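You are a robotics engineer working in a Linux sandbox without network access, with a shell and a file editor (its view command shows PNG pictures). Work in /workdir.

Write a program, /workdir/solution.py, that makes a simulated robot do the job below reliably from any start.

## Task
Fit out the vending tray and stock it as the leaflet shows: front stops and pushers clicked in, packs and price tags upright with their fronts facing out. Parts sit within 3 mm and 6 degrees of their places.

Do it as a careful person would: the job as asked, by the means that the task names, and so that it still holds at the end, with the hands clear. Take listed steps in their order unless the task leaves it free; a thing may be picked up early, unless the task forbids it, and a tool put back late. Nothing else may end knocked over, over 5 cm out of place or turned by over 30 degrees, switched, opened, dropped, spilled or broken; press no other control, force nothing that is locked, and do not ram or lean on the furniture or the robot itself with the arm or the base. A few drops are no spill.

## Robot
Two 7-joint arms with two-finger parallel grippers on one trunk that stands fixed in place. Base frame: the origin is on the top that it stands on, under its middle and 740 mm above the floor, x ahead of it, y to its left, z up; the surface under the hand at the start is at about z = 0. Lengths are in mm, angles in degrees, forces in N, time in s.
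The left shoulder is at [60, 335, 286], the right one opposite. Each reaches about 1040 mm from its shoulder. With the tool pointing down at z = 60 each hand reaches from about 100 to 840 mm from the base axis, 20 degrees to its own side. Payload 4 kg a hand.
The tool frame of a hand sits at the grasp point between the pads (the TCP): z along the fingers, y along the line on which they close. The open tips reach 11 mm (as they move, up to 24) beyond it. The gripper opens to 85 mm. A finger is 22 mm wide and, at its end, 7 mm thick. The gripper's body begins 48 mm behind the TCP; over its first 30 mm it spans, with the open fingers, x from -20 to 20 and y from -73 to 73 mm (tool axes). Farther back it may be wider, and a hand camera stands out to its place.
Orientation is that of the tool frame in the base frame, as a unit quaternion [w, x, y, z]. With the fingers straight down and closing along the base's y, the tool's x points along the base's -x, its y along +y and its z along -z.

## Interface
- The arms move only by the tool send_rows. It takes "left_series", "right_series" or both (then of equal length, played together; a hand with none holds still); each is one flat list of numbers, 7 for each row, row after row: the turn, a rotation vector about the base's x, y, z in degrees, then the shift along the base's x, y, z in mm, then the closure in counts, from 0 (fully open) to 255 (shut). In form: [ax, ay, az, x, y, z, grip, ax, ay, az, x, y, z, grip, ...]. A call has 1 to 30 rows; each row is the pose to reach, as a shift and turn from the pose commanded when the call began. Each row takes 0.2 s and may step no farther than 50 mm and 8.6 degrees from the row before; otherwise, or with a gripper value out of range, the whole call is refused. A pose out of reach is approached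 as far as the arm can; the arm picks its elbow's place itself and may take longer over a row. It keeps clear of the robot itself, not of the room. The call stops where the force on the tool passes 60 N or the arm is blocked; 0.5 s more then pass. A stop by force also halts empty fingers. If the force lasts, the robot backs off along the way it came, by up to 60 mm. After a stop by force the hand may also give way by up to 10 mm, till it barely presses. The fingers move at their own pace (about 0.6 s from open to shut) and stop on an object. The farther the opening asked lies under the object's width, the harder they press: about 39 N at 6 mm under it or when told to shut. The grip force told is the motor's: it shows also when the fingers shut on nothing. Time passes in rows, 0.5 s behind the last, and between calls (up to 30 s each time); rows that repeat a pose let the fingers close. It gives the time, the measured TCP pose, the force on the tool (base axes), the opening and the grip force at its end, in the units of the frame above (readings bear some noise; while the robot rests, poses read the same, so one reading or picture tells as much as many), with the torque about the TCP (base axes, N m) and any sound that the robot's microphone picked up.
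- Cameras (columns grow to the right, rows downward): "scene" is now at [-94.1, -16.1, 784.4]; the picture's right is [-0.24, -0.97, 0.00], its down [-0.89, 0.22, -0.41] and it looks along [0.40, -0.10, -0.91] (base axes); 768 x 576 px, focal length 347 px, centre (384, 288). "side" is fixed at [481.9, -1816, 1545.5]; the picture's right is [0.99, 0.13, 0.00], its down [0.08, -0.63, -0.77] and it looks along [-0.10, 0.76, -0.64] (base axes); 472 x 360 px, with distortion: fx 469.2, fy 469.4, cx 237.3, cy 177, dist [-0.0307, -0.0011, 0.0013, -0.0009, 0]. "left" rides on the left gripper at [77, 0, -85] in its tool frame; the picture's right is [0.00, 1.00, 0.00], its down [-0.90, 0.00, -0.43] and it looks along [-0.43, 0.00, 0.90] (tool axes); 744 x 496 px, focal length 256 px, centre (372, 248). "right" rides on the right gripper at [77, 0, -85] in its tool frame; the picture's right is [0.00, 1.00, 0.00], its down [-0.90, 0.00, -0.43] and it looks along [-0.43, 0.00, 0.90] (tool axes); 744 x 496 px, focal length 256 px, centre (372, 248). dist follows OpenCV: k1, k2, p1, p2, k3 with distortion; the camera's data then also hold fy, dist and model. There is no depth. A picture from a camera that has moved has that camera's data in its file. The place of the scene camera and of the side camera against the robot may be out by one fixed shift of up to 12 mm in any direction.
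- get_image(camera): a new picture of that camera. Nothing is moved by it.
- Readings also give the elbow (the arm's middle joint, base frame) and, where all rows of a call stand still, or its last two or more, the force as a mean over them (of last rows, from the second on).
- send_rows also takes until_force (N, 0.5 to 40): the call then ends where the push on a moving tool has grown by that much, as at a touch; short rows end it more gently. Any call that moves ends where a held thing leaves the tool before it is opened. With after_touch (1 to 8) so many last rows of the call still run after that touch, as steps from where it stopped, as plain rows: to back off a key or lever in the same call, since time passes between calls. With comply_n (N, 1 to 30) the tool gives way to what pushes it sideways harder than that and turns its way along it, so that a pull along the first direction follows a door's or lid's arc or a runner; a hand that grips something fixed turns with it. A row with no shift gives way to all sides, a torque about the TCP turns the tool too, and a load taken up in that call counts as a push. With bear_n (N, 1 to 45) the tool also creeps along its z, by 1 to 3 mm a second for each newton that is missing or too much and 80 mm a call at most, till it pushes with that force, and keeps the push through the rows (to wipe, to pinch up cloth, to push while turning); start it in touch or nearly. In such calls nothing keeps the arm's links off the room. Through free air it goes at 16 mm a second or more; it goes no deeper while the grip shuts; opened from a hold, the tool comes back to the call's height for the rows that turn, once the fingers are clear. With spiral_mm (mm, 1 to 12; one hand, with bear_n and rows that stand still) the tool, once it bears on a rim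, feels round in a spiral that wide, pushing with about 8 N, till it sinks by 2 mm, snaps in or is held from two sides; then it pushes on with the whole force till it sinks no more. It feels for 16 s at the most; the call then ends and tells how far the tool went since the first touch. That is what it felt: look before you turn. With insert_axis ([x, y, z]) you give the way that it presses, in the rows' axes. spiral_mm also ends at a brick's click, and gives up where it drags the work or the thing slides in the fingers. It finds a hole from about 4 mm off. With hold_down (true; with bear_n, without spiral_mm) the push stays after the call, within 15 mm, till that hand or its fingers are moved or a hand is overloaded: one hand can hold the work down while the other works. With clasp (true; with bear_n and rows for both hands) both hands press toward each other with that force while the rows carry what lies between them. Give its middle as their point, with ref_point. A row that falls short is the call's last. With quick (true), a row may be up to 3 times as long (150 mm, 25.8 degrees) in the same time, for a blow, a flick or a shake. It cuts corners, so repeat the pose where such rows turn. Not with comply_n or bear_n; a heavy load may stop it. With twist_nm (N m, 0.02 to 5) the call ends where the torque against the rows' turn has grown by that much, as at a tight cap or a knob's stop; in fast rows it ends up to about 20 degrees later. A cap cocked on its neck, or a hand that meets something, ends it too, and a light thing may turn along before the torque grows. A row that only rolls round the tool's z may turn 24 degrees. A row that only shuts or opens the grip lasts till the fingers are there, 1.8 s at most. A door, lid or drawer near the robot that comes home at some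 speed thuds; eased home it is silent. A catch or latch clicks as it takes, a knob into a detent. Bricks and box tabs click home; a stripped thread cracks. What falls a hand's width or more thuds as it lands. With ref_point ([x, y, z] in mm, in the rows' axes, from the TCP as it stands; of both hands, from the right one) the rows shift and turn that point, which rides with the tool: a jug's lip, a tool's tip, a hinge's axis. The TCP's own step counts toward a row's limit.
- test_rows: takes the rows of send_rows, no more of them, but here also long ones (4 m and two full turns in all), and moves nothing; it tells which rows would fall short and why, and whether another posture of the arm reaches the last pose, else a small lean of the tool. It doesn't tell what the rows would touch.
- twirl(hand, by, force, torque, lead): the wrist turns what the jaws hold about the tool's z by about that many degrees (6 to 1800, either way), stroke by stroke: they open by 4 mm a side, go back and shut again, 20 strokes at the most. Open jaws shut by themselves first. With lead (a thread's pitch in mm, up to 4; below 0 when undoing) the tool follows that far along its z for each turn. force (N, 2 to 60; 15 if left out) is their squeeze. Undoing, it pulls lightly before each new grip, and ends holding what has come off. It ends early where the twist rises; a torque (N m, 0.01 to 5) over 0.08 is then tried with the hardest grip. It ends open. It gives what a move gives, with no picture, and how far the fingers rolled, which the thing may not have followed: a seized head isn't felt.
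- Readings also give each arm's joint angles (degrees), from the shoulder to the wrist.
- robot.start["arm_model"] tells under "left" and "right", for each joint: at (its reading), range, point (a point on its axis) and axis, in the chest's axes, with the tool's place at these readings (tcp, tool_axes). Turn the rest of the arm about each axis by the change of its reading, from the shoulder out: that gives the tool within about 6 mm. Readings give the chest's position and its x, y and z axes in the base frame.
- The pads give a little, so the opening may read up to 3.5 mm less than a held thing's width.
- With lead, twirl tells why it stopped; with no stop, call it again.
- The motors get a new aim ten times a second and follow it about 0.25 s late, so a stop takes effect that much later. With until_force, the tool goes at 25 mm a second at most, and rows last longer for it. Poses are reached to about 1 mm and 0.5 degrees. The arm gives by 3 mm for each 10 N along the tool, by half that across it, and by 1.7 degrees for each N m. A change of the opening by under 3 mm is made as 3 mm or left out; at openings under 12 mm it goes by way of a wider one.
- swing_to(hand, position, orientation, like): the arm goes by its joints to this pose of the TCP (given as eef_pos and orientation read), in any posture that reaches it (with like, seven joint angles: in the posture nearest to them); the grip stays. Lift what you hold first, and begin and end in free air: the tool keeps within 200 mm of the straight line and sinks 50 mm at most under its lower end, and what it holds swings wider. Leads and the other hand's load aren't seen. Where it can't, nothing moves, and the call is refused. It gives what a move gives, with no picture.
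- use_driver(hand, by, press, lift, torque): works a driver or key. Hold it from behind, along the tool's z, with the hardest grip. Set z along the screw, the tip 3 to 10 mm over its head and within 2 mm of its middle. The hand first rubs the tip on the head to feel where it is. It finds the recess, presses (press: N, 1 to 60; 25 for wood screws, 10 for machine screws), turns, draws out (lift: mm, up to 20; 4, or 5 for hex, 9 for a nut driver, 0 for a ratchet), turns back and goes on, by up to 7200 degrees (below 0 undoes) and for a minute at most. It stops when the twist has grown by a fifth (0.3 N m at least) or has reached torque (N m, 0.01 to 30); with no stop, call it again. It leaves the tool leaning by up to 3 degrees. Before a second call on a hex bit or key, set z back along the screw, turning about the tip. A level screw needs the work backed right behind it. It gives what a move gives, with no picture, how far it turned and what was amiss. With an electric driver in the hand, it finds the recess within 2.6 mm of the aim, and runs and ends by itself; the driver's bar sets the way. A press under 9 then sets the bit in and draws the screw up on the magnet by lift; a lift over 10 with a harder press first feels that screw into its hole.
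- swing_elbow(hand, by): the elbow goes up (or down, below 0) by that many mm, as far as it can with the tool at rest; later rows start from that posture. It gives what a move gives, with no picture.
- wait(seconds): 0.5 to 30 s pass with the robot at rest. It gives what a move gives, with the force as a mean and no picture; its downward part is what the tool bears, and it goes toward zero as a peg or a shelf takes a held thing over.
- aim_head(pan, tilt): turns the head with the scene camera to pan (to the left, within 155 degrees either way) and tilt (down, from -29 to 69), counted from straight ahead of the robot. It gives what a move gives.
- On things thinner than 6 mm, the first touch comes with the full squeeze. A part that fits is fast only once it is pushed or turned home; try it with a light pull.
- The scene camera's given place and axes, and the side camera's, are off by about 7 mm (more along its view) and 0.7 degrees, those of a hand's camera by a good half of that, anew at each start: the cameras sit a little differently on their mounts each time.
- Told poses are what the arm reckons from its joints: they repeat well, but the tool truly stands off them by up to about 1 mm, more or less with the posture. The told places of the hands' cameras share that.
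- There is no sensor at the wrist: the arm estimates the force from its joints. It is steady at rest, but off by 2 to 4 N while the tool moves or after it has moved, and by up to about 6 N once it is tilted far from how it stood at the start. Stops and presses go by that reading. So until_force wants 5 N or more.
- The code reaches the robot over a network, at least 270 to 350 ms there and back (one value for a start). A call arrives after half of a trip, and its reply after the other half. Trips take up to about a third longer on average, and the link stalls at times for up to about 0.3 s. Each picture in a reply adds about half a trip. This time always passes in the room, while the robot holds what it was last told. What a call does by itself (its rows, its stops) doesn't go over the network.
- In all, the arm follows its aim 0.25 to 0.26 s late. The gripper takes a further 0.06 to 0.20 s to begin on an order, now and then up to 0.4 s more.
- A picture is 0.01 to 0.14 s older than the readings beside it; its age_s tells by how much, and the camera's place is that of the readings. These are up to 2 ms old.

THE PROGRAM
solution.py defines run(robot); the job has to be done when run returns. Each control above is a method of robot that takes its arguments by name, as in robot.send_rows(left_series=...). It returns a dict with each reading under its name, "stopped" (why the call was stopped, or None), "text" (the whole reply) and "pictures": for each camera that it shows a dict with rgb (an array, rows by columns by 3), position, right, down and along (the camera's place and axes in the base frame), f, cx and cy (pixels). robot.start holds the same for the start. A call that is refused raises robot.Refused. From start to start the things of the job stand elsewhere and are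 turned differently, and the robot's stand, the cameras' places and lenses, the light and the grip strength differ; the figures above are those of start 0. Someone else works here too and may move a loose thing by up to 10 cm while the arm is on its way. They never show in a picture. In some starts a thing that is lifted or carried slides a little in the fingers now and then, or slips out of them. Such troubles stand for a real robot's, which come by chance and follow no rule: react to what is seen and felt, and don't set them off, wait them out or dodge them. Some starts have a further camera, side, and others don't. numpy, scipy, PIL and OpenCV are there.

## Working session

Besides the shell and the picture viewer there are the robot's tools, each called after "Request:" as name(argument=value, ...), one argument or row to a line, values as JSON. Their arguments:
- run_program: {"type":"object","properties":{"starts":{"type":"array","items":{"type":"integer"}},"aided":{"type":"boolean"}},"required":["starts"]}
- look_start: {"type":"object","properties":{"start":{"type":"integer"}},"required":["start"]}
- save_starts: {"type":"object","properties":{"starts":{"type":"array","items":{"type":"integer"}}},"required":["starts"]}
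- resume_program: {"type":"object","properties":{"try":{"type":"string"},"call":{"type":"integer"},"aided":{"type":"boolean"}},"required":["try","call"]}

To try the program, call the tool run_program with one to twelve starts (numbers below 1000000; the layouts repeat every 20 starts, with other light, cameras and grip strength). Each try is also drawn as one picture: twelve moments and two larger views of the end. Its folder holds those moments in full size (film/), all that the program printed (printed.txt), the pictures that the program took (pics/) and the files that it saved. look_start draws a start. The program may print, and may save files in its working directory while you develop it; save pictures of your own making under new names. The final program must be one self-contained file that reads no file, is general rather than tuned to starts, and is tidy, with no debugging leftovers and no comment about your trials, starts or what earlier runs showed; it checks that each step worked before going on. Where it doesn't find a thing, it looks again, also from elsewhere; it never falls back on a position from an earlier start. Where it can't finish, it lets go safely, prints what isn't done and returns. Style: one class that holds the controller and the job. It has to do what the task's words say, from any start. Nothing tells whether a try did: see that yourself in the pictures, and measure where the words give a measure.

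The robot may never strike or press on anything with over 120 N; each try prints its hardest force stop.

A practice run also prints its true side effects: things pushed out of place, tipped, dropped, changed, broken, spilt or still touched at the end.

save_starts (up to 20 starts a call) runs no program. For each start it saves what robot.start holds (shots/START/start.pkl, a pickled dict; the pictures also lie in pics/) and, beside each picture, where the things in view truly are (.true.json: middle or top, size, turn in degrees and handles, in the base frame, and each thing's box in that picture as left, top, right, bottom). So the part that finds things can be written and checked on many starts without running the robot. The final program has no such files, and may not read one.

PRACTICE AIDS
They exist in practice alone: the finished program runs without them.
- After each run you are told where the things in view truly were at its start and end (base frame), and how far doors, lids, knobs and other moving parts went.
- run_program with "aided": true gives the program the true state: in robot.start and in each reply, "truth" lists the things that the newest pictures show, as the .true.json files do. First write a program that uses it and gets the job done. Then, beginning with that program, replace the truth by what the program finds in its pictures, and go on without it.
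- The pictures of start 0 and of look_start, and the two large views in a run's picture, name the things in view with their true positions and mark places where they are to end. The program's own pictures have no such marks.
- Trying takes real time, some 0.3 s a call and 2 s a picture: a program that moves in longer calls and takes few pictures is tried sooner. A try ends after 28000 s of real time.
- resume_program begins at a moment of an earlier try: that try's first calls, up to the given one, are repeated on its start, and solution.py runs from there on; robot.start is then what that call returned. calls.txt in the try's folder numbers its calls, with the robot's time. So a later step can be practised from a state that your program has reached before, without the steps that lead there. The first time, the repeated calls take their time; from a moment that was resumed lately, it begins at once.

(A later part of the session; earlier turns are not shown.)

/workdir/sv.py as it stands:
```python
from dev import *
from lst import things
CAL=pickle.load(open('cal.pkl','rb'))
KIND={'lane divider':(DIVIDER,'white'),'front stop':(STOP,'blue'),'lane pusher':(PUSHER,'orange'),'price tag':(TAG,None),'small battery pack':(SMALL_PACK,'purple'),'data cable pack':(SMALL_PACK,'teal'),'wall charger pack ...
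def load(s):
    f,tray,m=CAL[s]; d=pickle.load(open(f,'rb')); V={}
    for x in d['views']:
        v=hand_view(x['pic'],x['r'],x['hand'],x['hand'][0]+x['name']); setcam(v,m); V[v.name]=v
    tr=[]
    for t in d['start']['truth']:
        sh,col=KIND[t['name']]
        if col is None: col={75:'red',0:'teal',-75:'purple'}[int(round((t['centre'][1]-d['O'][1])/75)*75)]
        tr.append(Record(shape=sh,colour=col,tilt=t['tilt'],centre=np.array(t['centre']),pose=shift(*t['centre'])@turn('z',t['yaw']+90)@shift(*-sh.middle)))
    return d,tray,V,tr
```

```bash
cd /workdir && sed -n 1,420p src/f_job.py
```

```text
# ---------------------------------------------------------------- the job

HOVER, CRUISE = 55.0, 120.0
SLIDE = 9.0  # how far a part may have slid in the fingers and still be set in its place
HAVENS = {hand: [pointing_down(x, y * side, z, yaw * side) for x, y, z, yaw in (
    (-20, 765, 300, 190), (450, 600, 300, 125), (480, 430, 330, 105), (430, 200, 340, 70))]
    for hand, side in SIDE.items()}
PARKED_ARMS = {
    hand: grown(arm_boxes(hand, *arm_postures(SHOULDERS[hand], side, HAVENS[hand][0], SWIVELS[0])[1:]), 14)
    for hand, side in SIDE.items()}
ANYHOW = {hand: (0.0, None) for hand in SIDE}  # seating costs for a part that is only to be moved
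HOLDER_SLOTS = [HOLDER @ shift(0, y, 4) for y in (-75, 0, 75)]
SPIRAL = np.array([radius * np.exp(2j * np.pi * radius) for radius in 0.62 * np.sqrt(np.arange(48))])


def leaflet_steps():
    """The leaflet's steps in order: for each place its part, its spot on the plate, the height that
    the part clears above and just before its seat, and whether it clicks in."""
    def place(shape, colour, x, y, clear, entry, clicks=False):
        return Record(shape=shape, colour=colour, pose=shift(x, y, PLATE), clear=clear, entry=entry, clicks=clicks,
                      leeway=2.4 if shape.plate else 1.9, part=None, name=f"{colour} {shape.name} at x {x:.0f}, y {y:.0f}")

    return ([place(DIVIDER, "white", -8.2, y, 28, 18) for y in (-100, -40, 40, 100)]
            + [place(STOP, "blue", -71.7, y, 48, 18, True) for y in LANES.values()]
            + [place(PUSHER, "orange", 5.7, y, 48, 12, True) for y in LANES.values()]
            + [place(TAG, colour, -100.4, y, 30, 18) for colour, y in LANES.items()]
            + [place(SMALL_PACK, colour, x, LANES[colour], clear, clear - 4)
               for colour in ("purple", "teal") for x, clear in ((-21.9, 58), (-49.4, 82))]
            + [place(LARGE_PACK, "red", -35.6, 0, 82, 54)])


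def new_part(shape, colour):
    prints = () if colour not in LANES else (TAG_FRONT,) if shape is TAG else (
        PACK_FRONTS[colour], PACK_BACK, PACK_SIDES)
    return Record(shape=shape, colour=colour, prints=prints, pose=None, last=None, lead=0.0,
                  hand=None, grip=None, place=None, set_aside=0, fallen=False, views=[], misses=0)


def vacate(part):
    if part.place:
        part.place.part, part.place = None, None


def unsettle(part):
    """Marks a part as one that may lie anyhow, and has to be seen anew from several sides."""
    part.fallen, part.views = True, []


def unsettled(part):
    return part.fallen and len(part.views) < 3


def unread(part):
    return bool(part.prints) and part.lead < 3.5


def by_distance(parts, pose):
    return sorted(parts, key=lambda part: apart(part.pose, pose)[0])


class Stocker:
    """Controls the two arms and works through the leaflet. A step that goes wrong raises RuntimeError."""

    def __init__(self, robot):
        self.robot, self.state = robot, robot.start
        self.aims = {hand: self.tool(hand) for hand in SIDE}
        self.gaps = {hand: 85.0 for hand in SIDE}
        self.mounts, self.shunned, self.wound = {}, [], set()
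        self.snapped = self.upset = False
        self.tray = self.bench = self.leaflet = None
        self.places = leaflet_steps()
        self.parts = sorted((new_part(place.shape, place.colour) for place in self.places),
                            key=lambda part: (not part.prints, -part.shape.size.prod()))

    # ------------------------------------------------------------ what is where

    def tool(self, hand):
        pose = shift(*self.state[hand + "_eef_pos"])
        pose[:3, :3] = Rotation.from_quat(np.roll(self.state[hand + "_orientation"], -1)).as_matrix()
        return pose

    def held(self, hand):
        return next((part for part in self.parts if part.hand == hand), None)

    def standing(self, *but):
        """The parts that are known to be somewhere out of the hands."""
        return [part for part in self.parts
                if part.pose is not None and not part.hand and all(part is not other for other in but)]

    def missing(self):
        return [part for part in self.parts if part.pose is None and not part.hand]

    def fixtures(self):
        known = [(self.tray, TRAY_BOXES), (self.bench, BENCH_BOXES), (self.leaflet, LEAFLET_BOXES)]
        return np.concatenate([NO_BOXES] + [placed(pose, boxes) for pose, boxes in known if pose is not None])

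    def load(self, hand):
        """The hand and what it holds, in the tool frame."""
        part = self.held(hand)
        return np.concatenate([gripper_boxes(self.state[hand + "_finger_gap"]),
                               placed(part.grip, part.shape.boxes) if part else NO_BOXES])

    def arm(self, hand):
        return arm_boxes(hand, self.state[hand + "_elbow"], apply(self.tool(hand), -HAND_LENGTH * Z))

    def obstacles(self, *but, hand=None):
        """Everything that a hand must keep off: given the hand, the other arm too."""
        boxes = [[TABLE], BODY_BOXES, self.fixtures(), part_boxes(self.standing(*but))]
        if hand:
            boxes += [self.arm(OTHER[hand]), placed(self.tool(OTHER[hand]), self.load(OTHER[hand]))]
        return np.concatenate(boxes)

    # ------------------------------------------------------------ moving

    def series(self, hand, poses):
        """Tool poses as rows from the pose last commanded; their turns run on past half a circle."""
        aim, rows, turned = self.aims[hand], [], np.zeros(3)
        grip = np.clip(round(255 * (1 - self.gaps[hand] / 85.3)), 0, 255)
        for pose in poses:
            ways = turn_between(aim, pose) + np.outer((0, -360, 360), unit(turn_between(aim, pose)))
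            turned = ways[np.argmin(np.linalg.norm(ways - turned, axis=1))]
            rows += map(float, (*turned, *(pose - aim)[:3, 3], grip))
        return {hand + "_series": rows}

    def reaches(self, hand, poses):
        """Asks the robot whether the arm can follow these poses."""
        some = poses[::-1][::1 + (len(poses) - 1) // 30][::-1]
        return f"{hand} hand would fall short" not in self.robot.test_rows(**self.series(hand, some))["text"]

    def send(self, hand, poses, **options):
        """Plays tool poses; tells whether the call was stopped."""
        self.state = self.robot.send_rows(**self.series(hand, poses), **options)
        self.aims[hand] = self.tool(hand) if self.state["stopped"] else poses[-1]
        self.snapped |= "snap" in self.state["text"]
        for holder, part in zip(SIDE, map(self.held, SIDE)):
            if part and (self.state[holder + "_finger_gap"] < max(part.width - 6, 0.8)
                         or self.state[holder + "_finger_force"] < 3):
                part.hand, part.pose, part.last = None, None, self.tool(holder)[:3, 3]
                raise RuntimeError(f"the {part.shape.name} left the hand")
        return bool(self.state["stopped"])

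    def follow(self, hand, rows):
        """Moves through free air and checks that the hand arrives; if not, it backs off the way it came."""
        start = self.tool(hand)
        for first in range(0, len(rows), 30):
            if self.send(hand, rows[first:first + 30]):
                raise RuntimeError(f"the {hand} hand was stopped: {self.state['stopped']}")
            here = self.tool(hand)
            gap, angle = apart(here, self.aims[hand])
            self.aims[hand] = between(self.aims[hand], here, 1.0 if gap > 2 or angle > 1.5 else 0.25)
            if gap > 8 or angle > 4:
                reached = np.argmin([np.dot(apart(here, row), (1, 5)) for row in rows[:first + 30]])
                self.send(hand, in_steps([here, *[start, *rows[:reached]][:-4:-1]], 42.0, 8.0))
                self.shunned.append((hand, rows[-1]))
                self.wound.add(hand)
                raise RuntimeError(f"the {hand} hand fell short of its pose")

    def glide(self, hand, goal):
        self.follow(hand, in_steps([self.aims[hand], goal], 15.0, 8.0))

    def travel(self, hand, goal, gap=None, low=False):
        """Takes the hand to a pose by a clear route: above all the parts, or low among the known ones."""
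        near, joints = max(apart(self.tool(hand), goal)) < 10, self.state[hand + "_joint angles"]
        if hand in self.wound or not near and min(joints[1], joints[5]) < 0:
            self.unwind(hand)
            near = max(apart(self.tool(hand), goal)) < 10
        load, boxes = self.load(hand), self.obstacles(hand=hand)
        if gap is not None and gap != self.gaps[hand]:
            load = np.concatenate([load, gripper_boxes(gap)])
            if not near and clearance(placed(self.tool(hand), load), boxes) < 6:
                self.glide(hand, raised(self.tool(hand), 60))
            self.gaps[hand] = gap
        if near:
            return self.glide(hand, goal)
        for rows in routes(hand, self.aims[hand], goal, self.state[hand + "_joint angles"][6], load, boxes,
                           0 if low and not self.missing() else CRUISE):
            if self.reaches(hand, rows):
                return self.follow(hand, rows)
        self.shunned.append((hand, goal))
        self.wound.add(hand)
        raise RuntimeError(f"no clear way for the {hand} hand")

    def feel(self, hand, goal, force, length=3.0):
        """Moves straight toward a pose until the hand meets something; tells whether it did."""
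        steps = in_steps([self.aims[hand], goal], length, 3.0)
        return any(self.send(hand, steps[first:first + 30], until_force=force)
                   for first in range(0, len(steps), 30))

    def set_gap(self, hand, gap):
        self.gaps[hand] = gap
        self.send(hand, [self.aims[hand]] * 2)
        return self.state[hand + "_finger_gap"]

    def park(self, hand):
        """Takes a hand out of the other's way."""
        if apart(self.tool(hand), HAVENS[hand][0])[0] > 20:
            self.travel(hand, HAVENS[hand][0])

    def unwind(self, hand):
        """Swings an arm that has turned over, or met a joint's end, back into its usual posture."""
        self.wound.discard(hand)
        here = self.tool(hand)
        self.feel(hand, raised(here, max(280 - here[2, 3], 0)), 15, 6.0)
        for goal in HAVENS[hand] if self.tool(hand)[2, 3] > 200 else ():
            with contextlib.suppress(self.robot.Refused):
                self.state = self.robot.swing_to(
                    hand=hand, position=goal[:3, 3].tolist(),
                    orientation=np.roll(Rotation.from_matrix(goal[:3, :3]).as_quat(), 1).tolist(),
                    like=arm_postures(SHOULDERS[hand], SIDE[hand], goal, SWIVELS[0])[0].tolist())
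                break
        self.aims[hand] = self.tool(hand)

    # ------------------------------------------------------------ looking

    def look(self, camera):
        view = make_view(self.robot.get_image(camera=camera)["pictures"][camera])
        view.hand, view.camera, view.bench = camera, view.told @ self.mounts.get(camera, np.eye(4)), self.bench
        hands = {hand: placed(self.tool(hand), gripper_boxes(self.state[hand + "_finger_gap"])) for hand in SIDE}
        own = hands.pop(camera, NO_BOXES)[:-3]
        view.screens = np.concatenate([own, *hands.values(), BODY_BOXES, *map(self.arm, SIDE)])
        view.blind = box_mask(view, grown(own, 3))
        return view

    def find_tray(self):
        """The tray's rough pose, from the head."""
        for pan, tilt in ((0, 62), (-25, 55), (25, 55), (0, 45)):
            self.state = self.robot.aim_head(pan=pan, tilt=tilt)
            view = self.look("scene")
            score, pose = match_tray(view, (350, 0), 300, range(-30, 31, 3), 3.0)
            if score > 0.4:
                return view, fit_lines(view, STRIPES, pose, np.array([5, 5, 0.1, 0.1, 0.1, 2]), reaches=(3, 2))[0]
        raise RuntimeError("the tray is not to be seen")

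    def survey(self):
        """Finds the tray, sets the cameras right by it, and finds the leaflet and all the parts."""
        for hand in SIDE:
            self.park(hand)
        scene, self.tray = self.find_tray()
        self.leaflet = find_leaflet(scene, self.tray)[1]
        x, y = self.tray[:2, 3]
        over_tray, beside = [scene], []
        for hand, side in SIDE.items():
            used = []
            for height, slant in ((380, 0.1), (230, 0.15), (155, 0.3), (230, 0.25)):
                over_tray += self.view_of((x, y), height, used, slant, [hand])
            for there in (x + 100, x - 100):
                beside += self.view_of((there, y + side * 280), 360, [])
        sightings, yaw = [], heading(self.tray, DIVIDER)
        for view in over_tray:
            pose = match_tray(view, (x, y), 30, [yaw], 1.5)[1]
            _, edges, count = fit_lines(view, STRIPES, pose, np.array([5, 5, 8, 1, 1, 2]), reaches=(6, 4, 2))
            sightings += [(view, edges)] * (count > 40)
        if any(sum(view.hand == hand for view, _ in sightings) < 2 for hand in SIDE):
            raise RuntimeError("the hand cameras do not show the tray")
        self.tray, self.mounts = calibrate(sightings, self.tray)
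        for view in over_tray + beside:
            view.camera, view.bench = view.told @ self.mounts.get(view.hand, np.eye(4)), self.tray
        self.bench = fit_lines(over_tray[1], FRAME, self.tray, np.array([2, 2, 0.1, 0.1, 0.1, 2]))[0]
        self.leaflet = find_leaflet(scene, self.bench)[1]
        self.account(over_tray + beside)

    def note(self, part, found):
        """Takes over a fit; which way round a print is stays as it was unless the fit shows it better."""
        pose = found.pose
        known = part.pose is not None and difference(part.shape, pose, part.pose)[1] < 30
        if known and (not part.prints or found.lead < min(part.lead, 6)):
            pose = min((pose @ flip for flip in part.shape.alike), key=lambda way: apart(way, part.pose)[1])
        part.pose, part.lead = pose, max(found.lead, part.lead if known else 0)
        part.last = pose[:3, 3]

    def seek(self, views, part, hints):
        """Finds a part in these views, or marks it as missing.

        A fallen part may lie anyhow, so its earlier views from other sides count too, as long as they agree."""
        scene = self.standing(part), self.fixtures()
        found = sought(views, part, *scene, hints)
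        if found.merit <= LIKELY:
            part.pose = None
            return
        if part.fallen:
            view, middle = (best_views(views, part, found.pose) or views)[0], apply(found.pose, part.shape.middle)
            ray = unit(view.camera[:3, 3] - middle)
            earlier = [other for other in part.views if unit(other.camera[:3, 3] - middle) @ ray < np.cos(np.radians(15))]
            part.views = [view]
            if earlier and part.pose is not None:
                joint = fit_crossed([view] + earlier[-4:], part, found.pose, *scene)
                if joint.merit > max(LIKELY, found.merit - 0.25):
                    found, part.views = joint, [view] + earlier[-4:]
        self.note(part, found)

    def account(self, views):
        for part in self.missing():
            self.seek(views, part, [self.bench @ slot for slot in HOLDER_SLOTS] if part.shape is TAG else [])

    def refresh(self, view, focus=None):
        """Checks the loose parts in view against the picture; those near the focus are measured anew."""
        for part in sorted(self.standing(), key=lambda part: part is not focus):
            if part is focus:
                middle = shift(*apply(part.pose, part.shape.middle))
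                self.seek([view], part, [part.pose, middle @ turn("z", 180) @ inverse(middle) @ part.pose])
            elif not part.place and best_views([view], part, part.pose):
                away = np.linalg.norm(part.pose[:2, 3] - view.camera[:2, 3])
                if away < 0.9 * view.camera[2, 3] + 40:
                    found = judge([view], part, [part.pose], self.standing(part), self.fixtures())
                    if found.share > 0.6 and found.merit < 0.3:
                        part.pose = None
                    elif found.share > 0.8 and found.merit > SURE and view.camera[2, 3] < 260:
                        self.note(part, found)
        self.account([view])

    def view_of(self, spot, height, used, slant=0.15, hands=tuple(SIDE)):
        """Looks down on a spot from a side that is not among the directions used before."""
        options = np.array(list(itertools.product(np.arange(-150.0, 181.0, 30.0), {height, min(height, 290)},
                                                  {slant, max(slant, 0.3), 0.5})))
        tools = np.array([pointing_down(*spot[:2], z, yaw) @ shift(back * z - 77, 0, 85) for yaw, z, back in options])
        yaws = options[:, 0]
        boxes = np.concatenate([self.obstacles(), *PARKED_ARMS.values()])
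        cost = tightness(hand_clearance(tools, np.full(len(yaws), 85.0), boxes, 30.0), 10, 30)
        cost += (options - (0, height, slant)) @ (0, -0.015, 2) + sum(2.0 * (np.abs(wrap(yaws - yaw)) < 70) for yaw in used)
        costs = {hand: cost + reach_cost(hand, tools) + self.shunning(hand, tools)
                 + np.linalg.norm(self.tool(hand)[:2, 3] - spot[:2]) / 400
                 - 0.1 * tools[:, :3, 0] @ self.tool(hand)[:3, 0] for hand in hands}
        hand = min(costs, key=lambda hand: costs[hand].min())
        if np.isinf(costs[hand].min()):
            return []
        used.append(yaws[costs[hand].argmin()])
        self.park(OTHER[hand])
        self.travel(hand, tools[costs[hand].argmin()], 85.0)
        return [self.look(hand)]

    def search(self):
        """Looks for the missing parts: where they were last, then from the head, then all over the table."""
        x, y = self.tray[:2, 3]
        spots = [(part.last, height) for height in (300, 330) for part in self.missing() if part.last is not None]
        spots += [None] + [(np.array([there, y + dy]), 400) for dy in (0, 260, -260, 480, -480)
                           for there in (170, x + 130)]
        views, used = [], []
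        for part in self.missing():
            unsettle(part)
        for spot in spots:
            if not self.missing():
                return
            if spot is None:
                for hand in SIDE:
                    self.park(hand)
            seen = self.view_of(*spot, used) if spot else [self.look("scene")]
            for view in seen:
                self.refresh(view)
            views += seen
            used = used[-1:]
            self.account(views)

    def study(self, part, unsure, used):
        """Looks at a part from sides other than the used ones for as long as it is unsure."""
        for height in (220, 220, 260):
            for view in self.view_of(part.last, height, used, 0.55) if unsure(part) else ():
                known = part.pose
                self.refresh(view, part)
                part.pose = known if part.pose is None else part.pose

    def track_tray(self, view):
        """Measures the tray anew in a close view, as it has some play in its frame."""
        held = [placed(self.tool(hand), self.load(hand)[len(gripper_boxes(0)):]) for hand in SIDE]
        boxes = np.concatenate([part_boxes(self.standing()), self.fixtures(), *held])
        pose, _, count = fit_lines(view, STRIPES, self.tray, np.array([2, 2, 0.01, 0.01, 0.01, 0.4]), boxes, (5, 3, 2))
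        if count >= 12:
            self.tray = shift(*pose[:2, 3]) @ turn("z", heading(pose, DIVIDER))
            for place in self.places:
                if place.part:
                    place.part.pose = self.tray @ place.pose

    def fault(self, views, part, place):
        """What these views show to be wrong with a part in its place, if anything."""
        seat = self.tray @ place.pose
        found = seat_fit(views, part, seat, self.standing(part), self.fixtures())
        gap, angle = difference(part.shape, found.pose, seat)
        if found.share < 0.3:
            return None
        if found.merit < 0.45:
            return "is not in its place"
        if gap > place.leeway or angle > (1.3 if part.shape.plate else 4.5):
            place.leeway = min(place.leeway + 0.15, 2.7)
            return f"is off by {gap:.1f} mm and {angle:.1f} degrees"
        if part.prints and found.lead > 6 and apart(found.pose, seat)[1] > 90:
            return "faces the wrong way"
        return None

    # ------------------------------------------------------------ planning

    def shunning(self, hand, tools):
        """Extra cost for tool poses like those that have gone wrong."""
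        return sum(3.0 * akin(tools, pose, 30, 16) for who, pose in self.shunned if who == hand)

    def costs_at(self, hand, part, pose, rise, extras, gone=()):
        boxes = np.concatenate([self.obstacles(part, *gone), PARKED_ARMS[OTHER[hand]]])
        cost, opening = grasp_costs(hand, part, pose, boxes, rise, extras)
        return cost + self.shunning(hand, pose @ part.shape.grasps.pose), opening

    def blockers(self, part, pose):
        """The fewest movable parts that have to go before a hand can hold this part at this pose, tallest first."""
        def possible(gone):
            return any(np.isfinite(self.costs_at(hand, part, pose, HOVER, (8,), gone)[0]).any() for hand in SIDE)

        near = [other for other in by_distance(self.standing(part), pose)
                if apart(other.pose, pose)[0] < 220 and not (other.place and other.place.clicks)]
        for spared in near[::-1] if possible(near) else ():
            fewer = [other for other in near if other is not spared]
            near = fewer if possible(fewer) else near
        return sorted(near if possible(near) else [], key=lambda other: -apply(other.pose, other.shape.points)[:, 2].max())

    def bearing(self, part):
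        """The pose to grasp a part at: level if it leans only a little."""
        level = resting(part, part.pose, self.fixtures())
        gap, angle = apart(level, part.pose)
        return level if gap < 7 and angle < 12 else part.pose

    def seatings(self, part, place):
        """For each hand: the cost of each grasp at the place, and the part's pose there."""
```

```bash
cd /workdir && sed -n 421,810p src/f_job.py
```

```text
        ways = np.array([place.pose @ flip for flip in (part.shape.alike[:1] if part.prints else part.shape.alike)])
        found = {}
        for hand in SIDE:
            costs = np.array([self.costs_at(hand, part, self.tray @ way, place.clear, (8,))[0] for way in ways])
            found[hand] = costs.min(0) + seating_costs(part), ways[costs.argmin(0)]
        return found

    def transfer(self, part, giver, first, width, seatings):
        """The best grasp for the other hand to take the part over with, and where."""
        grasps, (x, y) = part.shape.grasps, self.tray[:2, 3]
        cost = seatings[OTHER[giver]][0] + hold_costs(part)
        which = np.argsort(cost)[:min(60, np.isfinite(cost).sum())]
        cost = cost[which] + tightness(hands_apart(first, width, grasps.pose[which], grasps.width[which]), 4, 14)
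        spots = [(380, y + SIDE[giver] * 230, 190), (380, y - SIDE[giver] * 230, 190),
                 (x + 50, 0, 220), (x + 50, 0, 300)]
        best = Record(cost=np.inf)
        for k in np.argsort(cost)[:4]:
            if cost[k] + 0.5 < best.cost:
                extra, pose = meeting_place(giver, first, grasps.pose[which[k]], spots, self.obstacles(part))
                if cost[k] + extra < best.cost:
                    best = Record(cost=cost[k] + extra, grasp=which[k], meeting=pose)
        return best

    def plan(self, part, seatings, present=None):
        """The best way to pick this part up for its place, by one hand alone or to be handed over."""
        pose, grasps, options, picks = self.bearing(part), part.shape.grasps, [], {}
        tools = pose @ grasps.pose
        for hand in SIDE:
            cost, opening = self.costs_at(hand, part, pose, HOVER, (14, 8))
            cost += hold_costs(part) + np.linalg.norm(self.tool(hand)[:2, 3] - pose[:2, 3]) / 1000
            if hand == present:
                cost -= 0.5 * akin(tools, self.tool(hand), np.inf, 25) + 0.5 * akin(tools, self.tool(hand), 20, 12)
            picks[hand] = cost, opening
            options += [(np.min(cost + seatings[hand][0]), hand, np.argmin(cost + seatings[hand][0]), False)]
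        for hand, (cost, _) in picks.items():
            left = cost.copy()
            for _ in range(10):
                k = np.argmin(left)
                if left[k] + 5 >= min(options)[0]:
                    break
                options += [(cost[k] + 4 + self.transfer(part, hand, grasps.pose[k], grasps.width[k], seatings).cost,
                             hand, k, True)]
                left[akin(tools, tools[k], 12, 13)] = np.inf
        cost, hand, k, handed = min(options)
        return Record(cost=cost if part.misses < 3 else np.inf, part=part, pose=pose, hand=hand, grasp=k,
                      tool=tools[k], handed=handed, opening=picks[hand][1][k])

    # ------------------------------------------------------------ handling

    def approach(self, plan, seatings):
        """Brings a hand over a part, looking first from above everything and then from close by."""
        part, close, to_read = plan.part, False, seatings is not ANYHOW
        for _ in range(7):
            if np.isinf(plan.cost):
                raise RuntimeError(f"the {part.shape.name} cannot be grasped where it is")
            height = HOVER if close else max(HOVER, CRUISE + 25 - plan.tool[2, 3])
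            self.park(OTHER[plan.hand])
            self.travel(plan.hand, raised(plan.tool, height), plan.opening, close)
            self.refresh(self.look(plan.hand), part)
            if to_read and height == HOVER and not self.missing():
                self.study(part, unread, [direction(part.pose[:, 0]) + way for way in (90, -90)])
                to_read = False
            if self.missing():
                raise RuntimeError(f"a {self.missing()[0].shape.name} is not where it was")
            plan = self.plan(part, seatings, plan.hand)
            gap, angle = apart(self.tool(plan.hand), raised(plan.tool, height))
            close = np.isfinite(plan.cost) and gap < 30 and angle < 20
            if close and height == HOVER:
                return plan
        unsettle(part)
        raise RuntimeError(f"the {part.shape.name} does not stay in one place")

    def grip(self, hand, part, k, pose):
        """Shuts the fingers on a part that stands at pose, gently on a pack, and checks the hold."""
        grasps = part.shape.grasps
        width, opening = grasps.width[k], self.gaps[hand]
        gap = self.set_gap(hand, width - 3 if part.shape in PACKS else max(width - 10, 0))
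        if not max(width - 4, 1) < gap < width + 1.8 or self.state[hand + "_finger_force"] < 4:
            self.set_gap(hand, opening)
            raise RuntimeError(f"the fingers closed to {gap:.1f} mm on a {part.shape.name} {width:.0f} mm wide")
        grip = inverse(self.tool(hand)) @ pose
        nominal = inverse(grasps.pose[k])
        part.grip = shift(*(apply(grip, grasps.contact[k]) - apply(nominal, grasps.contact[k])) * (1, 0, 1)) @ nominal
        part.hand, part.width, part.grasp = hand, width, k

    def pick(self, plan, seatings):
        """Picks a part up; gives the plan as it stands after the close look."""
        plan = self.approach(plan, seatings)
        hand, grasps = plan.hand, plan.part.shape.grasps
        self.travel(hand, raised(plan.tool, HOVER - 4), plan.opening, True)
        try:
            if grasps.depth[plan.grasp] < 8:
                self.feel(hand, raised(plan.tool, 14), 9)
                self.feel(hand, raised(plan.tool, -5), 7, 2.0)
                spare = tip_reach(grasps.width[plan.grasp]) - tip_reach(plan.opening) - 0.5
                self.glide(hand, raised(self.tool(hand), max(spare, 0)))
            else:
                self.feel(hand, plan.tool, 9, 4.0)
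            if (self.tool(hand) - plan.tool)[2, 3] > 3.5:
                raise RuntimeError("the fingers met something on their way down")
            self.grip(hand, plan.part, plan.grasp, plan.pose)
        except RuntimeError:
            self.shunned.append((hand, plan.tool))
            plan.part.misses += 1
            unsettle(plan.part)
            raise
        plan.part.misses, plan.part.fallen = 0, False
        self.glide(hand, raised(self.tool(hand), 45))
        return plan

    def hand_over(self, part, seatings):
        """Passes the held part to the other hand."""
        giver, taker, grasps, width = part.hand, OTHER[part.hand], part.shape.grasps, part.width
        way = self.transfer(part, giver, inverse(part.grip), width, seatings)
        if np.isinf(way.cost):
            raise RuntimeError(f"the {part.shape.name} cannot be handed over as it is held")
        self.travel(giver, way.meeting @ inverse(part.grip), low=True)
        pose = self.tool(giver) @ part.grip
        goal = pose @ grasps.pose[way.grasp]
        self.travel(taker, goal @ shift(z=-60), min(grasps.width[way.grasp] + 16, 85))
        try:
            self.glide(taker, goal @ shift(z=-30))
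            if self.feel(taker, goal, 9):
                raise RuntimeError("the taking hand met something")
            self.grip(taker, part, way.grasp, pose)
        except RuntimeError:
            self.glide(taker, goal @ shift(z=-80))
            raise
        self.set_gap(giver, min(width + 12, 85))
        self.glide(giver, self.tool(giver) @ shift(z=-70))
        self.park(giver)

    def let_go(self, hand):
        part = self.held(hand)
        part.hand, part.pose = None, self.tool(hand) @ part.grip
        part.last = part.pose[:3, 3]
        self.set_gap(hand, min(part.width + 8, 85))
        self.glide(hand, raised(self.tool(hand), 45))

    def put_down(self, hand):
        """Sets the held part down on a free spot of the table, upright if the grip allows it."""
        part, here = self.held(hand), self.tool(hand)
        ways = np.array([rest @ flip @ inverse(part.grip) for rest in part.shape.rests for flip in part.shape.alike])
        depth = -corners(placed(ways, gripper_boxes(part.width)))[..., 2].min((1, 2))
        way = ways[np.argmin(lean_of(ways) + 5 * np.maximum(depth, 0) - 25 * ((ways @ part.grip)[:, 2, 2] > 0.9))]
        tools = np.array([self.bench @ shift(x, y) @ turn("z", yaw) @ way for x in range(-120, 281, 40)
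                          for y in range(-520, 521, 40) for yaw in range(0, 360, 60)])
        spots = tools @ part.grip
        cost = reach_cost(hand, tools) + self.shunning(hand, tools) + 2 * ramp(spots[:, 0, 3], 340, 180)
        cost += np.linalg.norm((tools - here)[:, :2, 3], axis=1) / 400
        cost += 2 * (np.linalg.norm(spots[:, :2, 3] - part.last[:2], axis=1) < 70)
        boxes = self.obstacles(hand=hand)[1:]
        cost += tightness(clearance(placed(tools, self.load(hand)), boxes), 8, 30)
        cost += tightness(clearance(placed(spots, part.shape.boxes), boxes, 80.0), 10, 80)
        goal = tools[np.argmin(cost)]
        self.travel(hand, raised(goal, 45), low=True)
        self.feel(hand, raised(goal, -25), 7, 2.5)
        self.let_go(hand)
        part.set_aside += 1

    def drag(self, part):
        """Draws a part that cannot be grasped away from what lies round it, with the shut fingers on its top."""
        own, boxes = placed(part.pose, part.shape.boxes), self.obstacles(part)
        low, high = corners(own)[..., 2].min(), corners(own)[..., 2].max()
        spot = apply(part.pose, part.shape.middle)
        tools = np.array([shift(*spot[:2], high) @ turn("z", yaw) @ turn("y", 180 + lean) @ shift(z=-tip_reach(0))
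                          for yaw in range(0, 360, 30) for lean in (0, -25, 25)])
        beside, options = boxes[corners(boxes)[..., 2].max(1) > low + 3], []
        for length, way, hand in itertools.product((12, 25, 45), CIRCLE, SIDE):
            path = np.array([shift(*share * length * way) for share in np.linspace(0, 1, 5)])
            room = clearance(placed(path, own), beside)
            if room.min() > min(room[0], 0) - 1:
                hands = placed(path[::2, None] @ tools, gripper_boxes(0))
                gaps = clearance(hands, np.concatenate([boxes, PARKED_ARMS[OTHER[hand]]]), 8.0).min(0)
                cost = (reach_cost(hand, path[::4, None] @ tools).mean(0) + tightness(gaps, 0.8, 6)
                        + lean_of(tools) / 25 - room[-1] / 5 + self.shunning(hand, tools))
                options.append(Record(cost=cost.min(), hand=hand, tool=tools[cost.argmin()], move=path[-1]))
        best = min(options, key=lambda option: option.cost, default=None)
        if not best or np.isinf(best.cost):
            raise RuntimeError(f"the {part.shape.name} can neither be grasped nor drawn clear")
        hand = best.hand
        self.park(OTHER[hand])
        self.travel(hand, raised(best.tool, 30), 0.0)
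        self.feel(hand, shift(z=low - high) @ best.tool, 7, 2.0)
        self.feel(hand, shift(z=-2.5) @ best.move @ self.aims[hand], 18)
        self.glide(hand, raised(self.tool(hand), 50))
        self.shunned.append((hand, best.tool))
        part.pose, part.last, part.misses = None, spot + best.move[:3, 3], 0

    def move_aside(self, part):
        """Takes a part to a free spot of the table, after whatever keeps the fingers from it."""
        first = part
        for _ in range(10):
            plan = self.plan(first, ANYHOW)
            if np.isinf(plan.cost):
                first = (self.blockers(first, plan.pose) or [part])[0]
                if first is part:
                    break
            else:
                vacate(first)
                self.put_down(self.pick(plan, ANYHOW).hand)
                if first is part:
                    return
                first = part
        vacate(part)
        self.drag(part)

    def free_hands(self):
        """Lifts both hands clear and sets down what they hold; a part that is stuck is left where it is."""
        for hand in sorted(SIDE, key=lambda hand: bool(self.held(hand))):
            here = self.tool(hand)
            if here[2, 3] < 140 and self.feel(hand, raised(here, 50), 14, 5.0) and self.held(hand):
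                self.let_go(hand)
            if self.held(hand):
                self.park(OTHER[hand])
                self.put_down(hand)

    # ------------------------------------------------------------ seating

    def stir(self, hand, goal):
        """Rubs the held part round a widening spiral on what it rests on; tells whether it dropped."""
        start = (self.tool(hand) - goal)[:3, 3]
        for arc in np.split(SPIRAL, 8):
            stopped = self.send(hand, [shift(*start + (spot.real, spot.imag, -3.5)) @ goal for spot in arc])
            here = (self.tool(hand) - goal)[:3, 3]
            if here[2] < start[2] - 1.6 or stopped or self.snapped:
                self.send(hand, [shift(*here) @ goal])
                return not stopped
        self.send(hand, [shift(*start) @ goal] * 2)
        return False

    def lower(self, hand, goal, place):
        """Lowers the held part by feel; gives the height over its seat at which it comes to rest."""
        touched = self.feel(hand, raised(goal, place.entry), 8, 4.0)
        for _ in range(5):
            if not touched:
                self.feel(hand, shift(*(self.aims[hand] - goal)[:2, 3], -5) @ goal, 7, 1.5 if place.entry < 30 else 3.0)
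            seated = (self.tool(hand) - goal)[2, 3] < (2.6 if place.clicks else SLIDE)
            if seated or self.snapped or place.shape in PACKS or not self.stir(hand, goal):
                break
            touched = False
        return (self.tool(hand) - goal)[2, 3]

    def press(self, hand):
        """Pushes down, harder step by step, until the part is heard to snap in or the fingers slide."""
        start, rest, force = self.tool(hand), self.state[hand + "_wrist_force"][2], 0.0
        for wanted in (12, 19, 26, 33, 40, 47):
            if self.snapped or (start - self.tool(hand))[2, 3] > SLIDE:
                break
            aim = self.aims[hand]
            if self.send(hand, in_steps([aim, raised(aim, -0.45 * max(wanted - force, 1))], 3.0, 3.0)):
                break
            force = self.state[hand + "_wrist_force"][2] - rest
        self.send(hand, [shift(*(self.tool(hand) - self.aims[hand])[:3, 3]) @ self.aims[hand]])

    def confirm(self, hand, part, place):
        """Checks from a little to one side that the part just let go sits in its place."""
        here = self.tool(hand)
        inward = np.sign((self.tray - here)[:3, 3] @ here[:3, 1])
        self.travel(hand, raised(here @ shift(y=inward * (90 if part.shape is DIVIDER else 45)), 20), low=True)
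        view = self.look(hand)
        self.track_tray(view)
        fault = self.fault([view], part, place)
        if fault:
            unsettle(part)
            self.seek([view], part, [part.pose])
            raise RuntimeError(f"the {part.shape.name} {fault}")

    def seat(self, part, place, seatings):
        """Sets the held part in its place; it is seated once it is heard to click, or seen to sit right."""
        hand, self.snapped = part.hand, False
        target = seatings[hand][1][part.grasp] @ inverse(part.grip)
        self.travel(hand, raised(self.tray @ target, place.clear), low=True)
        self.track_tray(self.look(hand))
        goal = self.tray @ target
        self.glide(hand, raised(goal, place.clear - 2))
        if self.lower(hand, goal, place) > SLIDE + 4 * place.clicks and not self.snapped:
            raise RuntimeError(f"the {part.shape.name} does not go into its place")
        if place.clicks:
            self.press(hand)
            if not self.snapped:
                raise RuntimeError(f"the {part.shape.name} does not click in")
            part.place, place.part = place, part
        self.let_go(hand)
        if not place.clicks:
            self.confirm(hand, part, place)
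        part.pose, part.place, place.part = self.tray @ place.pose, place, part

    # ------------------------------------------------------------ the leaflet's steps

    def loose(self):
        return [part for part in self.standing() if not part.place]

    def bring(self, place):
        """Seats the part that is easiest to bring to this place, unless something has to be moved aside first:
        what has strayed onto the tray, is in the fingers' way, stands awkwardly or does not show its print."""
        strays = [part for part in self.loose() if box_distance(
            apply(part.pose, part.shape.middle) * (1, 1, 0), placed(self.tray, TRAY_BOXES[1:2])) < 1]
        if strays:
            return self.move_aside(strays[0])
        parts = [part for part in self.loose() if (part.shape, part.colour) == (place.shape, place.colour)]
        if not parts:
            raise RuntimeError(f"no {place.colour} {place.shape.name} is to be found")
        seatings = self.seatings(parts[0], place)
        if all(np.isinf(costs).all() for costs, _ in seatings.values()):
            seat = self.tray @ place.pose
            return self.move_aside((self.blockers(parts[0], seat) or by_distance(self.loose(), seat))[0])
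        plan = min((self.plan(part, seatings) for part in parts), key=lambda plan: plan.cost)
        if plan.cost >= (np.inf if plan.part.set_aside else self.plan(plan.part, ANYHOW).cost + 7.5):
            return self.move_aside(plan.part)
        plan = self.pick(plan, seatings)
        if plan.handed:
            self.hand_over(plan.part, seatings)
        if unread(plan.part) and plan.part.set_aside < 4:
            return self.put_down(plan.part.hand)
        return self.seat(plan.part, place, seatings)

    def attempt(self, name, step, tries):
        """Tries a step anew after each setback; tells whether it worked."""
        for _ in range(tries):
            try:
                step()
                return True
            except (RuntimeError, self.robot.Refused) as setback:
                print(f"{name}: {setback}")
                self.upset = True
        return False

    def fill(self):
        """Works on the first open place; after a setback the hands are freed and the parts found again first."""
        if self.upset or self.missing():
            self.free_hands()
            self.search()
            if any(place.part and place.shape in PACKS for place in self.places):
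                self.inspect()
            self.upset = False
        for part in filter(unsettled, self.loose()):
            self.study(part, unsettled, [direction(part.last - view.camera[:3, 3]) for view in part.views])
        for place in self.open_places()[:1]:
            self.bring(place)

    def inspect(self):
        """Looks the tray over; a part that two pairs of views show amiss gives up its place."""
        suspects = [place for place in self.places if place.part and not place.clicks]
        for height in (290, 260):
            used = [90.0, -90.0]
            views = [view for _ in range(2) for view in self.view_of(apply(self.tray, (-40, 0, 0)), height, used, 0.4)]
            for view in views:
                self.track_tray(view)
            suspects = [place for place in suspects if views and self.fault(views, place.part, place)]
            if not suspects:
                return
        for part in [place.part for place in suspects]:
            print(f"{part.place.name}: it does not sit right")
            vacate(part)
            unsettle(part)
            self.seek(views, part, [part.pose])

    def withdraw(self):
        self.free_hands()
        for hand in SIDE:
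            self.park(hand)

    def open_places(self):
        return [place for place in self.places if not place.part]

    def stock(self):
        """Fills the open places in the leaflet's order; tells whether all are filled."""
        for _ in range(4 * len(self.places)):
            if not self.open_places():
                return True
            if not self.attempt(self.open_places()[0].name, self.fill, 12):
                break
        return False

    def work(self):
        for _ in range(3 if self.attempt("Survey", self.survey, 3) else 0):
            if not self.stock() or not self.attempt("Inspection", self.inspect, 2) or not self.open_places():
                break
        self.attempt("Withdrawing", self.withdraw, 4)
        undone = "; ".join(place.name for place in self.open_places())
        print(f"Not done: {undone}" if undone else "The tray is fitted out and stocked.")


def run(robot):
    Stocker(robot).work()
```

```bash
cd /workdir && awk 'length>120 {print FILENAME": "FNR": "length": "$0}' src/*.py; cat ed.py; cat lg.sh; sed -n 1,60p t9.py
```

```text
src/c_vision.py: 31: 123:     return Record(rgb=rgb, light=rgb.mean(2), ceiling=257 * gain.mean(), told=told, camera=told, focal=float(picture["f"]),
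src/e_plan.py: 74: 121:     from_other = np.linalg.norm((tools[..., :3, 3] - 100 * tools[..., :3, 2] - SHOULDERS[OTHER[hand]])[..., :2], axis=-1)
src/f_job.py: 23: 123:                       leeway=2.4 if shape.plate else 1.9, part=None, name=f"{colour} {shape.name} at x {x:.0f}, y {y:.0f}")
src/f_job.py: 285: 122:             earlier = [other for other in part.views if unit(other.camera[:3, 3] - middle) @ ray < np.cos(np.radians(15))]
src/f_job.py: 321: 124:         cost += (options - (0, height, slant)) @ (0, -0.015, 2) + sum(2.0 * (np.abs(wrap(yaws - yaw)) < 70) for yaw in used)
src/f_job.py: 411: 123:         return sorted(near if possible(near) else [], key=lambda other: -apply(other.pose, other.shape.points)[:, 2].max())
def sub(f,a,b,n=1):
    f=f if '.' in f else __import__('glob').glob('/workdir/src/'+f+'_*.py')[0]
    s=open(f).read(); assert s.count(a)>=1,(f,a); assert n==0 or s.count(a)==1,('many',a); open(f,'w').write(s.replace(a,b))
def fn(f,name,new):
    """replace a function or method by name"""
    import re
    f=__import__('glob').glob('/workdir/src/'+f+'_*.py')[0]; s=open(f).read()
    m=re.search(r'^( *)def '+name+r'\(.*?(?=\n+^\1\S|\n+^\S|\n*\Z)',s,re.S|re.M); assert m,name
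    new=new.strip('\n')
    if new: s=s[:m.start()]+new+s[m.end():]
    else: s=s[:m.start()]+s[m.end():].lstrip('\n')
    open(f,'w').write(s)
#!/bin/bash
# lg.sh run start from to [grep]
awk -v a=$3 -v b=$4 '$1>=a && $1<=b' runs/$(printf %03d $1)_start$2/log.txt | sed 's/  */ /g; s/STOP.* \(\[[^]]*\] e \)/STOP \1/; s/\] e \(\[[^]]*\]\)\[[^]]*\]/] e\1/; s/true-est/T-E/' | grep -E "${5:-.}" | cut -c1-150
# kinematic dry run: perfect robot, no vision
from sv import *
def fwd(h,T):
    j,e,w=arm_postures(SHOULDERS[h],SIDE[h],T,10.); return np.degrees(np.arcsin((e-SHOULDERS[h])[:2]@unit((w-SHOULDERS[h])[:2])/UPPER_ARM)),j,e
class Fake(Stocker):
    def send(s,h,poses,**o):
        st=s.state=dict(s.state); stop=False
        if s.held(h) and o.get('until_force'):
            p=s.held(h); low=[apply(T@p.grip,p.shape.points)[:,2].min() for T in poses]
            on=box_distance(apply(poses[-1]@p.grip,p.shape.middle)*(1,1,0),placed(s.tray,TRAY_BOXES[1:2]))<1
            floor=PLATE if on else 0
            if low[-1]<floor: poses=[raised(poses[-1],floor-low[-1])]; stop=True
        elif o.get('until_force') and not s.held(OTHER[h]):
            lo=corners(placed(poses[-1],gripper_boxes(s.gaps[h])))[...,2].min()
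            if lo<0: poses=[raised(poses[-1],-lo)]; stop=True
        for T in poses:
            f,j,e=fwd(h,T); s.rows+=1
            if f<s.worst[0]: s.worst=(f,h,T[:3,3].round())
            s.j7=max(s.j7,abs(j[6]))
        st[h+'_eef_pos']=T[:3,3]; st[h+'_orientation']=np.roll(Rotation.from_matrix(T[:3,:3]).as_quat(),1); j[1]=abs(j[1]); st[h+'_joint angles']=j; st[h+'_elbow']=e
        st[h+'_finger_gap']=s.gaps[h]; st[h+'_finger_force']=20; s.aims[h]=T; return stop
    def grip(s,h,part,k,pose):
        s.gaps[h]=part.shape.grasps.width[k]; s.send(h,[s.aims[h]]); part.grip=inverse(part.shape.grasps.pose[k]); part.hand,part.width,part.grasp=h,s.gaps[h],k
    def look(s,c): s.looks.append((c[0],*apply(s.tool(c),(77,0,-85)).round().astype(int),int(pyaw(s.tool(c)@turn('y',180))),int(fwd(c,s.tool(c))[0]))); return None
    def refresh(s,*a): pass
    def track_tray(s,*a): pass
    def fault(s,*a): return None
    def study(s,*a): pass
    def press(s,h): s.snapped=True
    def reaches(s,h,poses):
        P=np.array(poses); j,e,w=arm_postures(SHOULDERS[h],SIDE[h],P[:,None],SWIVELS)
        d=np.linalg.norm(w[:,0]-SHOULDERS[h],axis=1); r=np.linalg.norm((w[:,0]-SHOULDERS[h])[:,:2],axis=1)
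        ok=(d<734)&(d>244)&(r>110)&((np.abs(j[...,5])<116)&(np.abs(j[...,6])<174)).any(1)
        if not ok.all(): s.txt+=' short'
        return ok.all()
    def unwind(s,h):
        s.wound.discard(h); s.txt+=' UNWIND'; s.send(h,[HAVENS[h][0]])
    def travel(s,h,goal,*a,**k):
        try: Stocker.travel(s,h,goal,*a,**k)
        except RuntimeError:
            import traceback; print('NOWAY',h,traceback.extract_stack()[-2].name,s.tool(h)[:3,3].round(),goal[:3,3].round(),round(lean_of(goal)))
            pickle.dump((h,s.tool(h),goal,s.state[h+'_joint angles'][6],s.load(h),s.obstacles(hand=h)),open(f'/tmp/noway{arg}_{s.rows}.pkl','wb')); raise
    def move_aside(s,p): s.txt+=' ASIDE'; Stocker.move_aside(s,p)
    def seat(s,part,pl,se):
        s.txt+=f' {pl.shape.name[:2]}:{part.hand[0]}'+(f'/{lean_of(part.shape.grasps.pose[part.grasp]):.0f}' if lean_of(part.shape.grasps.pose[part.grasp])>5 else ''); Stocker.seat(s,part,pl,se)
    def pick(s,plan,se):
        if plan.cost>(8.5 if plan.handed else 3.5) and se['left'][1] is not None:
            p=plan.part; k=plan.grasp; g=p.shape.grasps; T=plan.tool
            print('HIGH',p.colour,p.shape.name,p.pose[:3,3].round(),round(pyaw(p.pose)),plan.hand,'H'*plan.handed,'%.1f'%plan.cost,'reach %.1f %.1f'%tuple(reach_cost(plan.hand,np.array([T,raised(T,55)]))),'pick %.1f'%s.costs_at(plan.hand,p,plan.pose,HOVER,(14,8))[0][k],'hold %.1f'%hold_costs(p)[k],'seatgrasp %.1f total %.1f'%(seating_costs(p)[k],se[plan.hand][0][k]),'w',g.width[k],g.contact[k].round(),'any %.1f'%s.plan(p,{h:(0.,None) for h in SIDE}).cost)
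        plan=Stocker.pick(s,plan,se); s.txt+=f" [{plan.hand[0]}{'H' if plan.handed else ''}{plan.cost:.1f}"+(f"/{lean_of(plan.tool):.0f}]" if lean_of(plan.tool)>12 else ']'); return plan
for arg in sys.argv[1:]:
    s=int(arg.split(':')[0])
    f,tray,m=CAL[s]; d=pickle.load(open(f,'rb')); F=pickle.load(open(f'found/found{s}.pkl','rb')); t0=time.time()
    J=Fake(Record(start=d['start'],Refused=KeyError)); J.rows=0; J.worst=(99,); J.j7=0; J.looks=[]; J.txt=''
    for h in SIDE: J.park(h)
    M=np.eye(4); rng=np.random.default_rng(abs(hash(tuple(map(int,arg.replace(':',',').split(','))))))
    if ':' in arg: M=shift(*np.array(list(map(float,arg.split(':')[1].split(','))))-tray[:2,3])
    tray=M@tray; J.tray=tray; J.leaflet=M@F.pop(); x,y=tray[:2,3]; J.bench=shift(x,y)
    for hand,side in SIDE.items():
        used=[]
```

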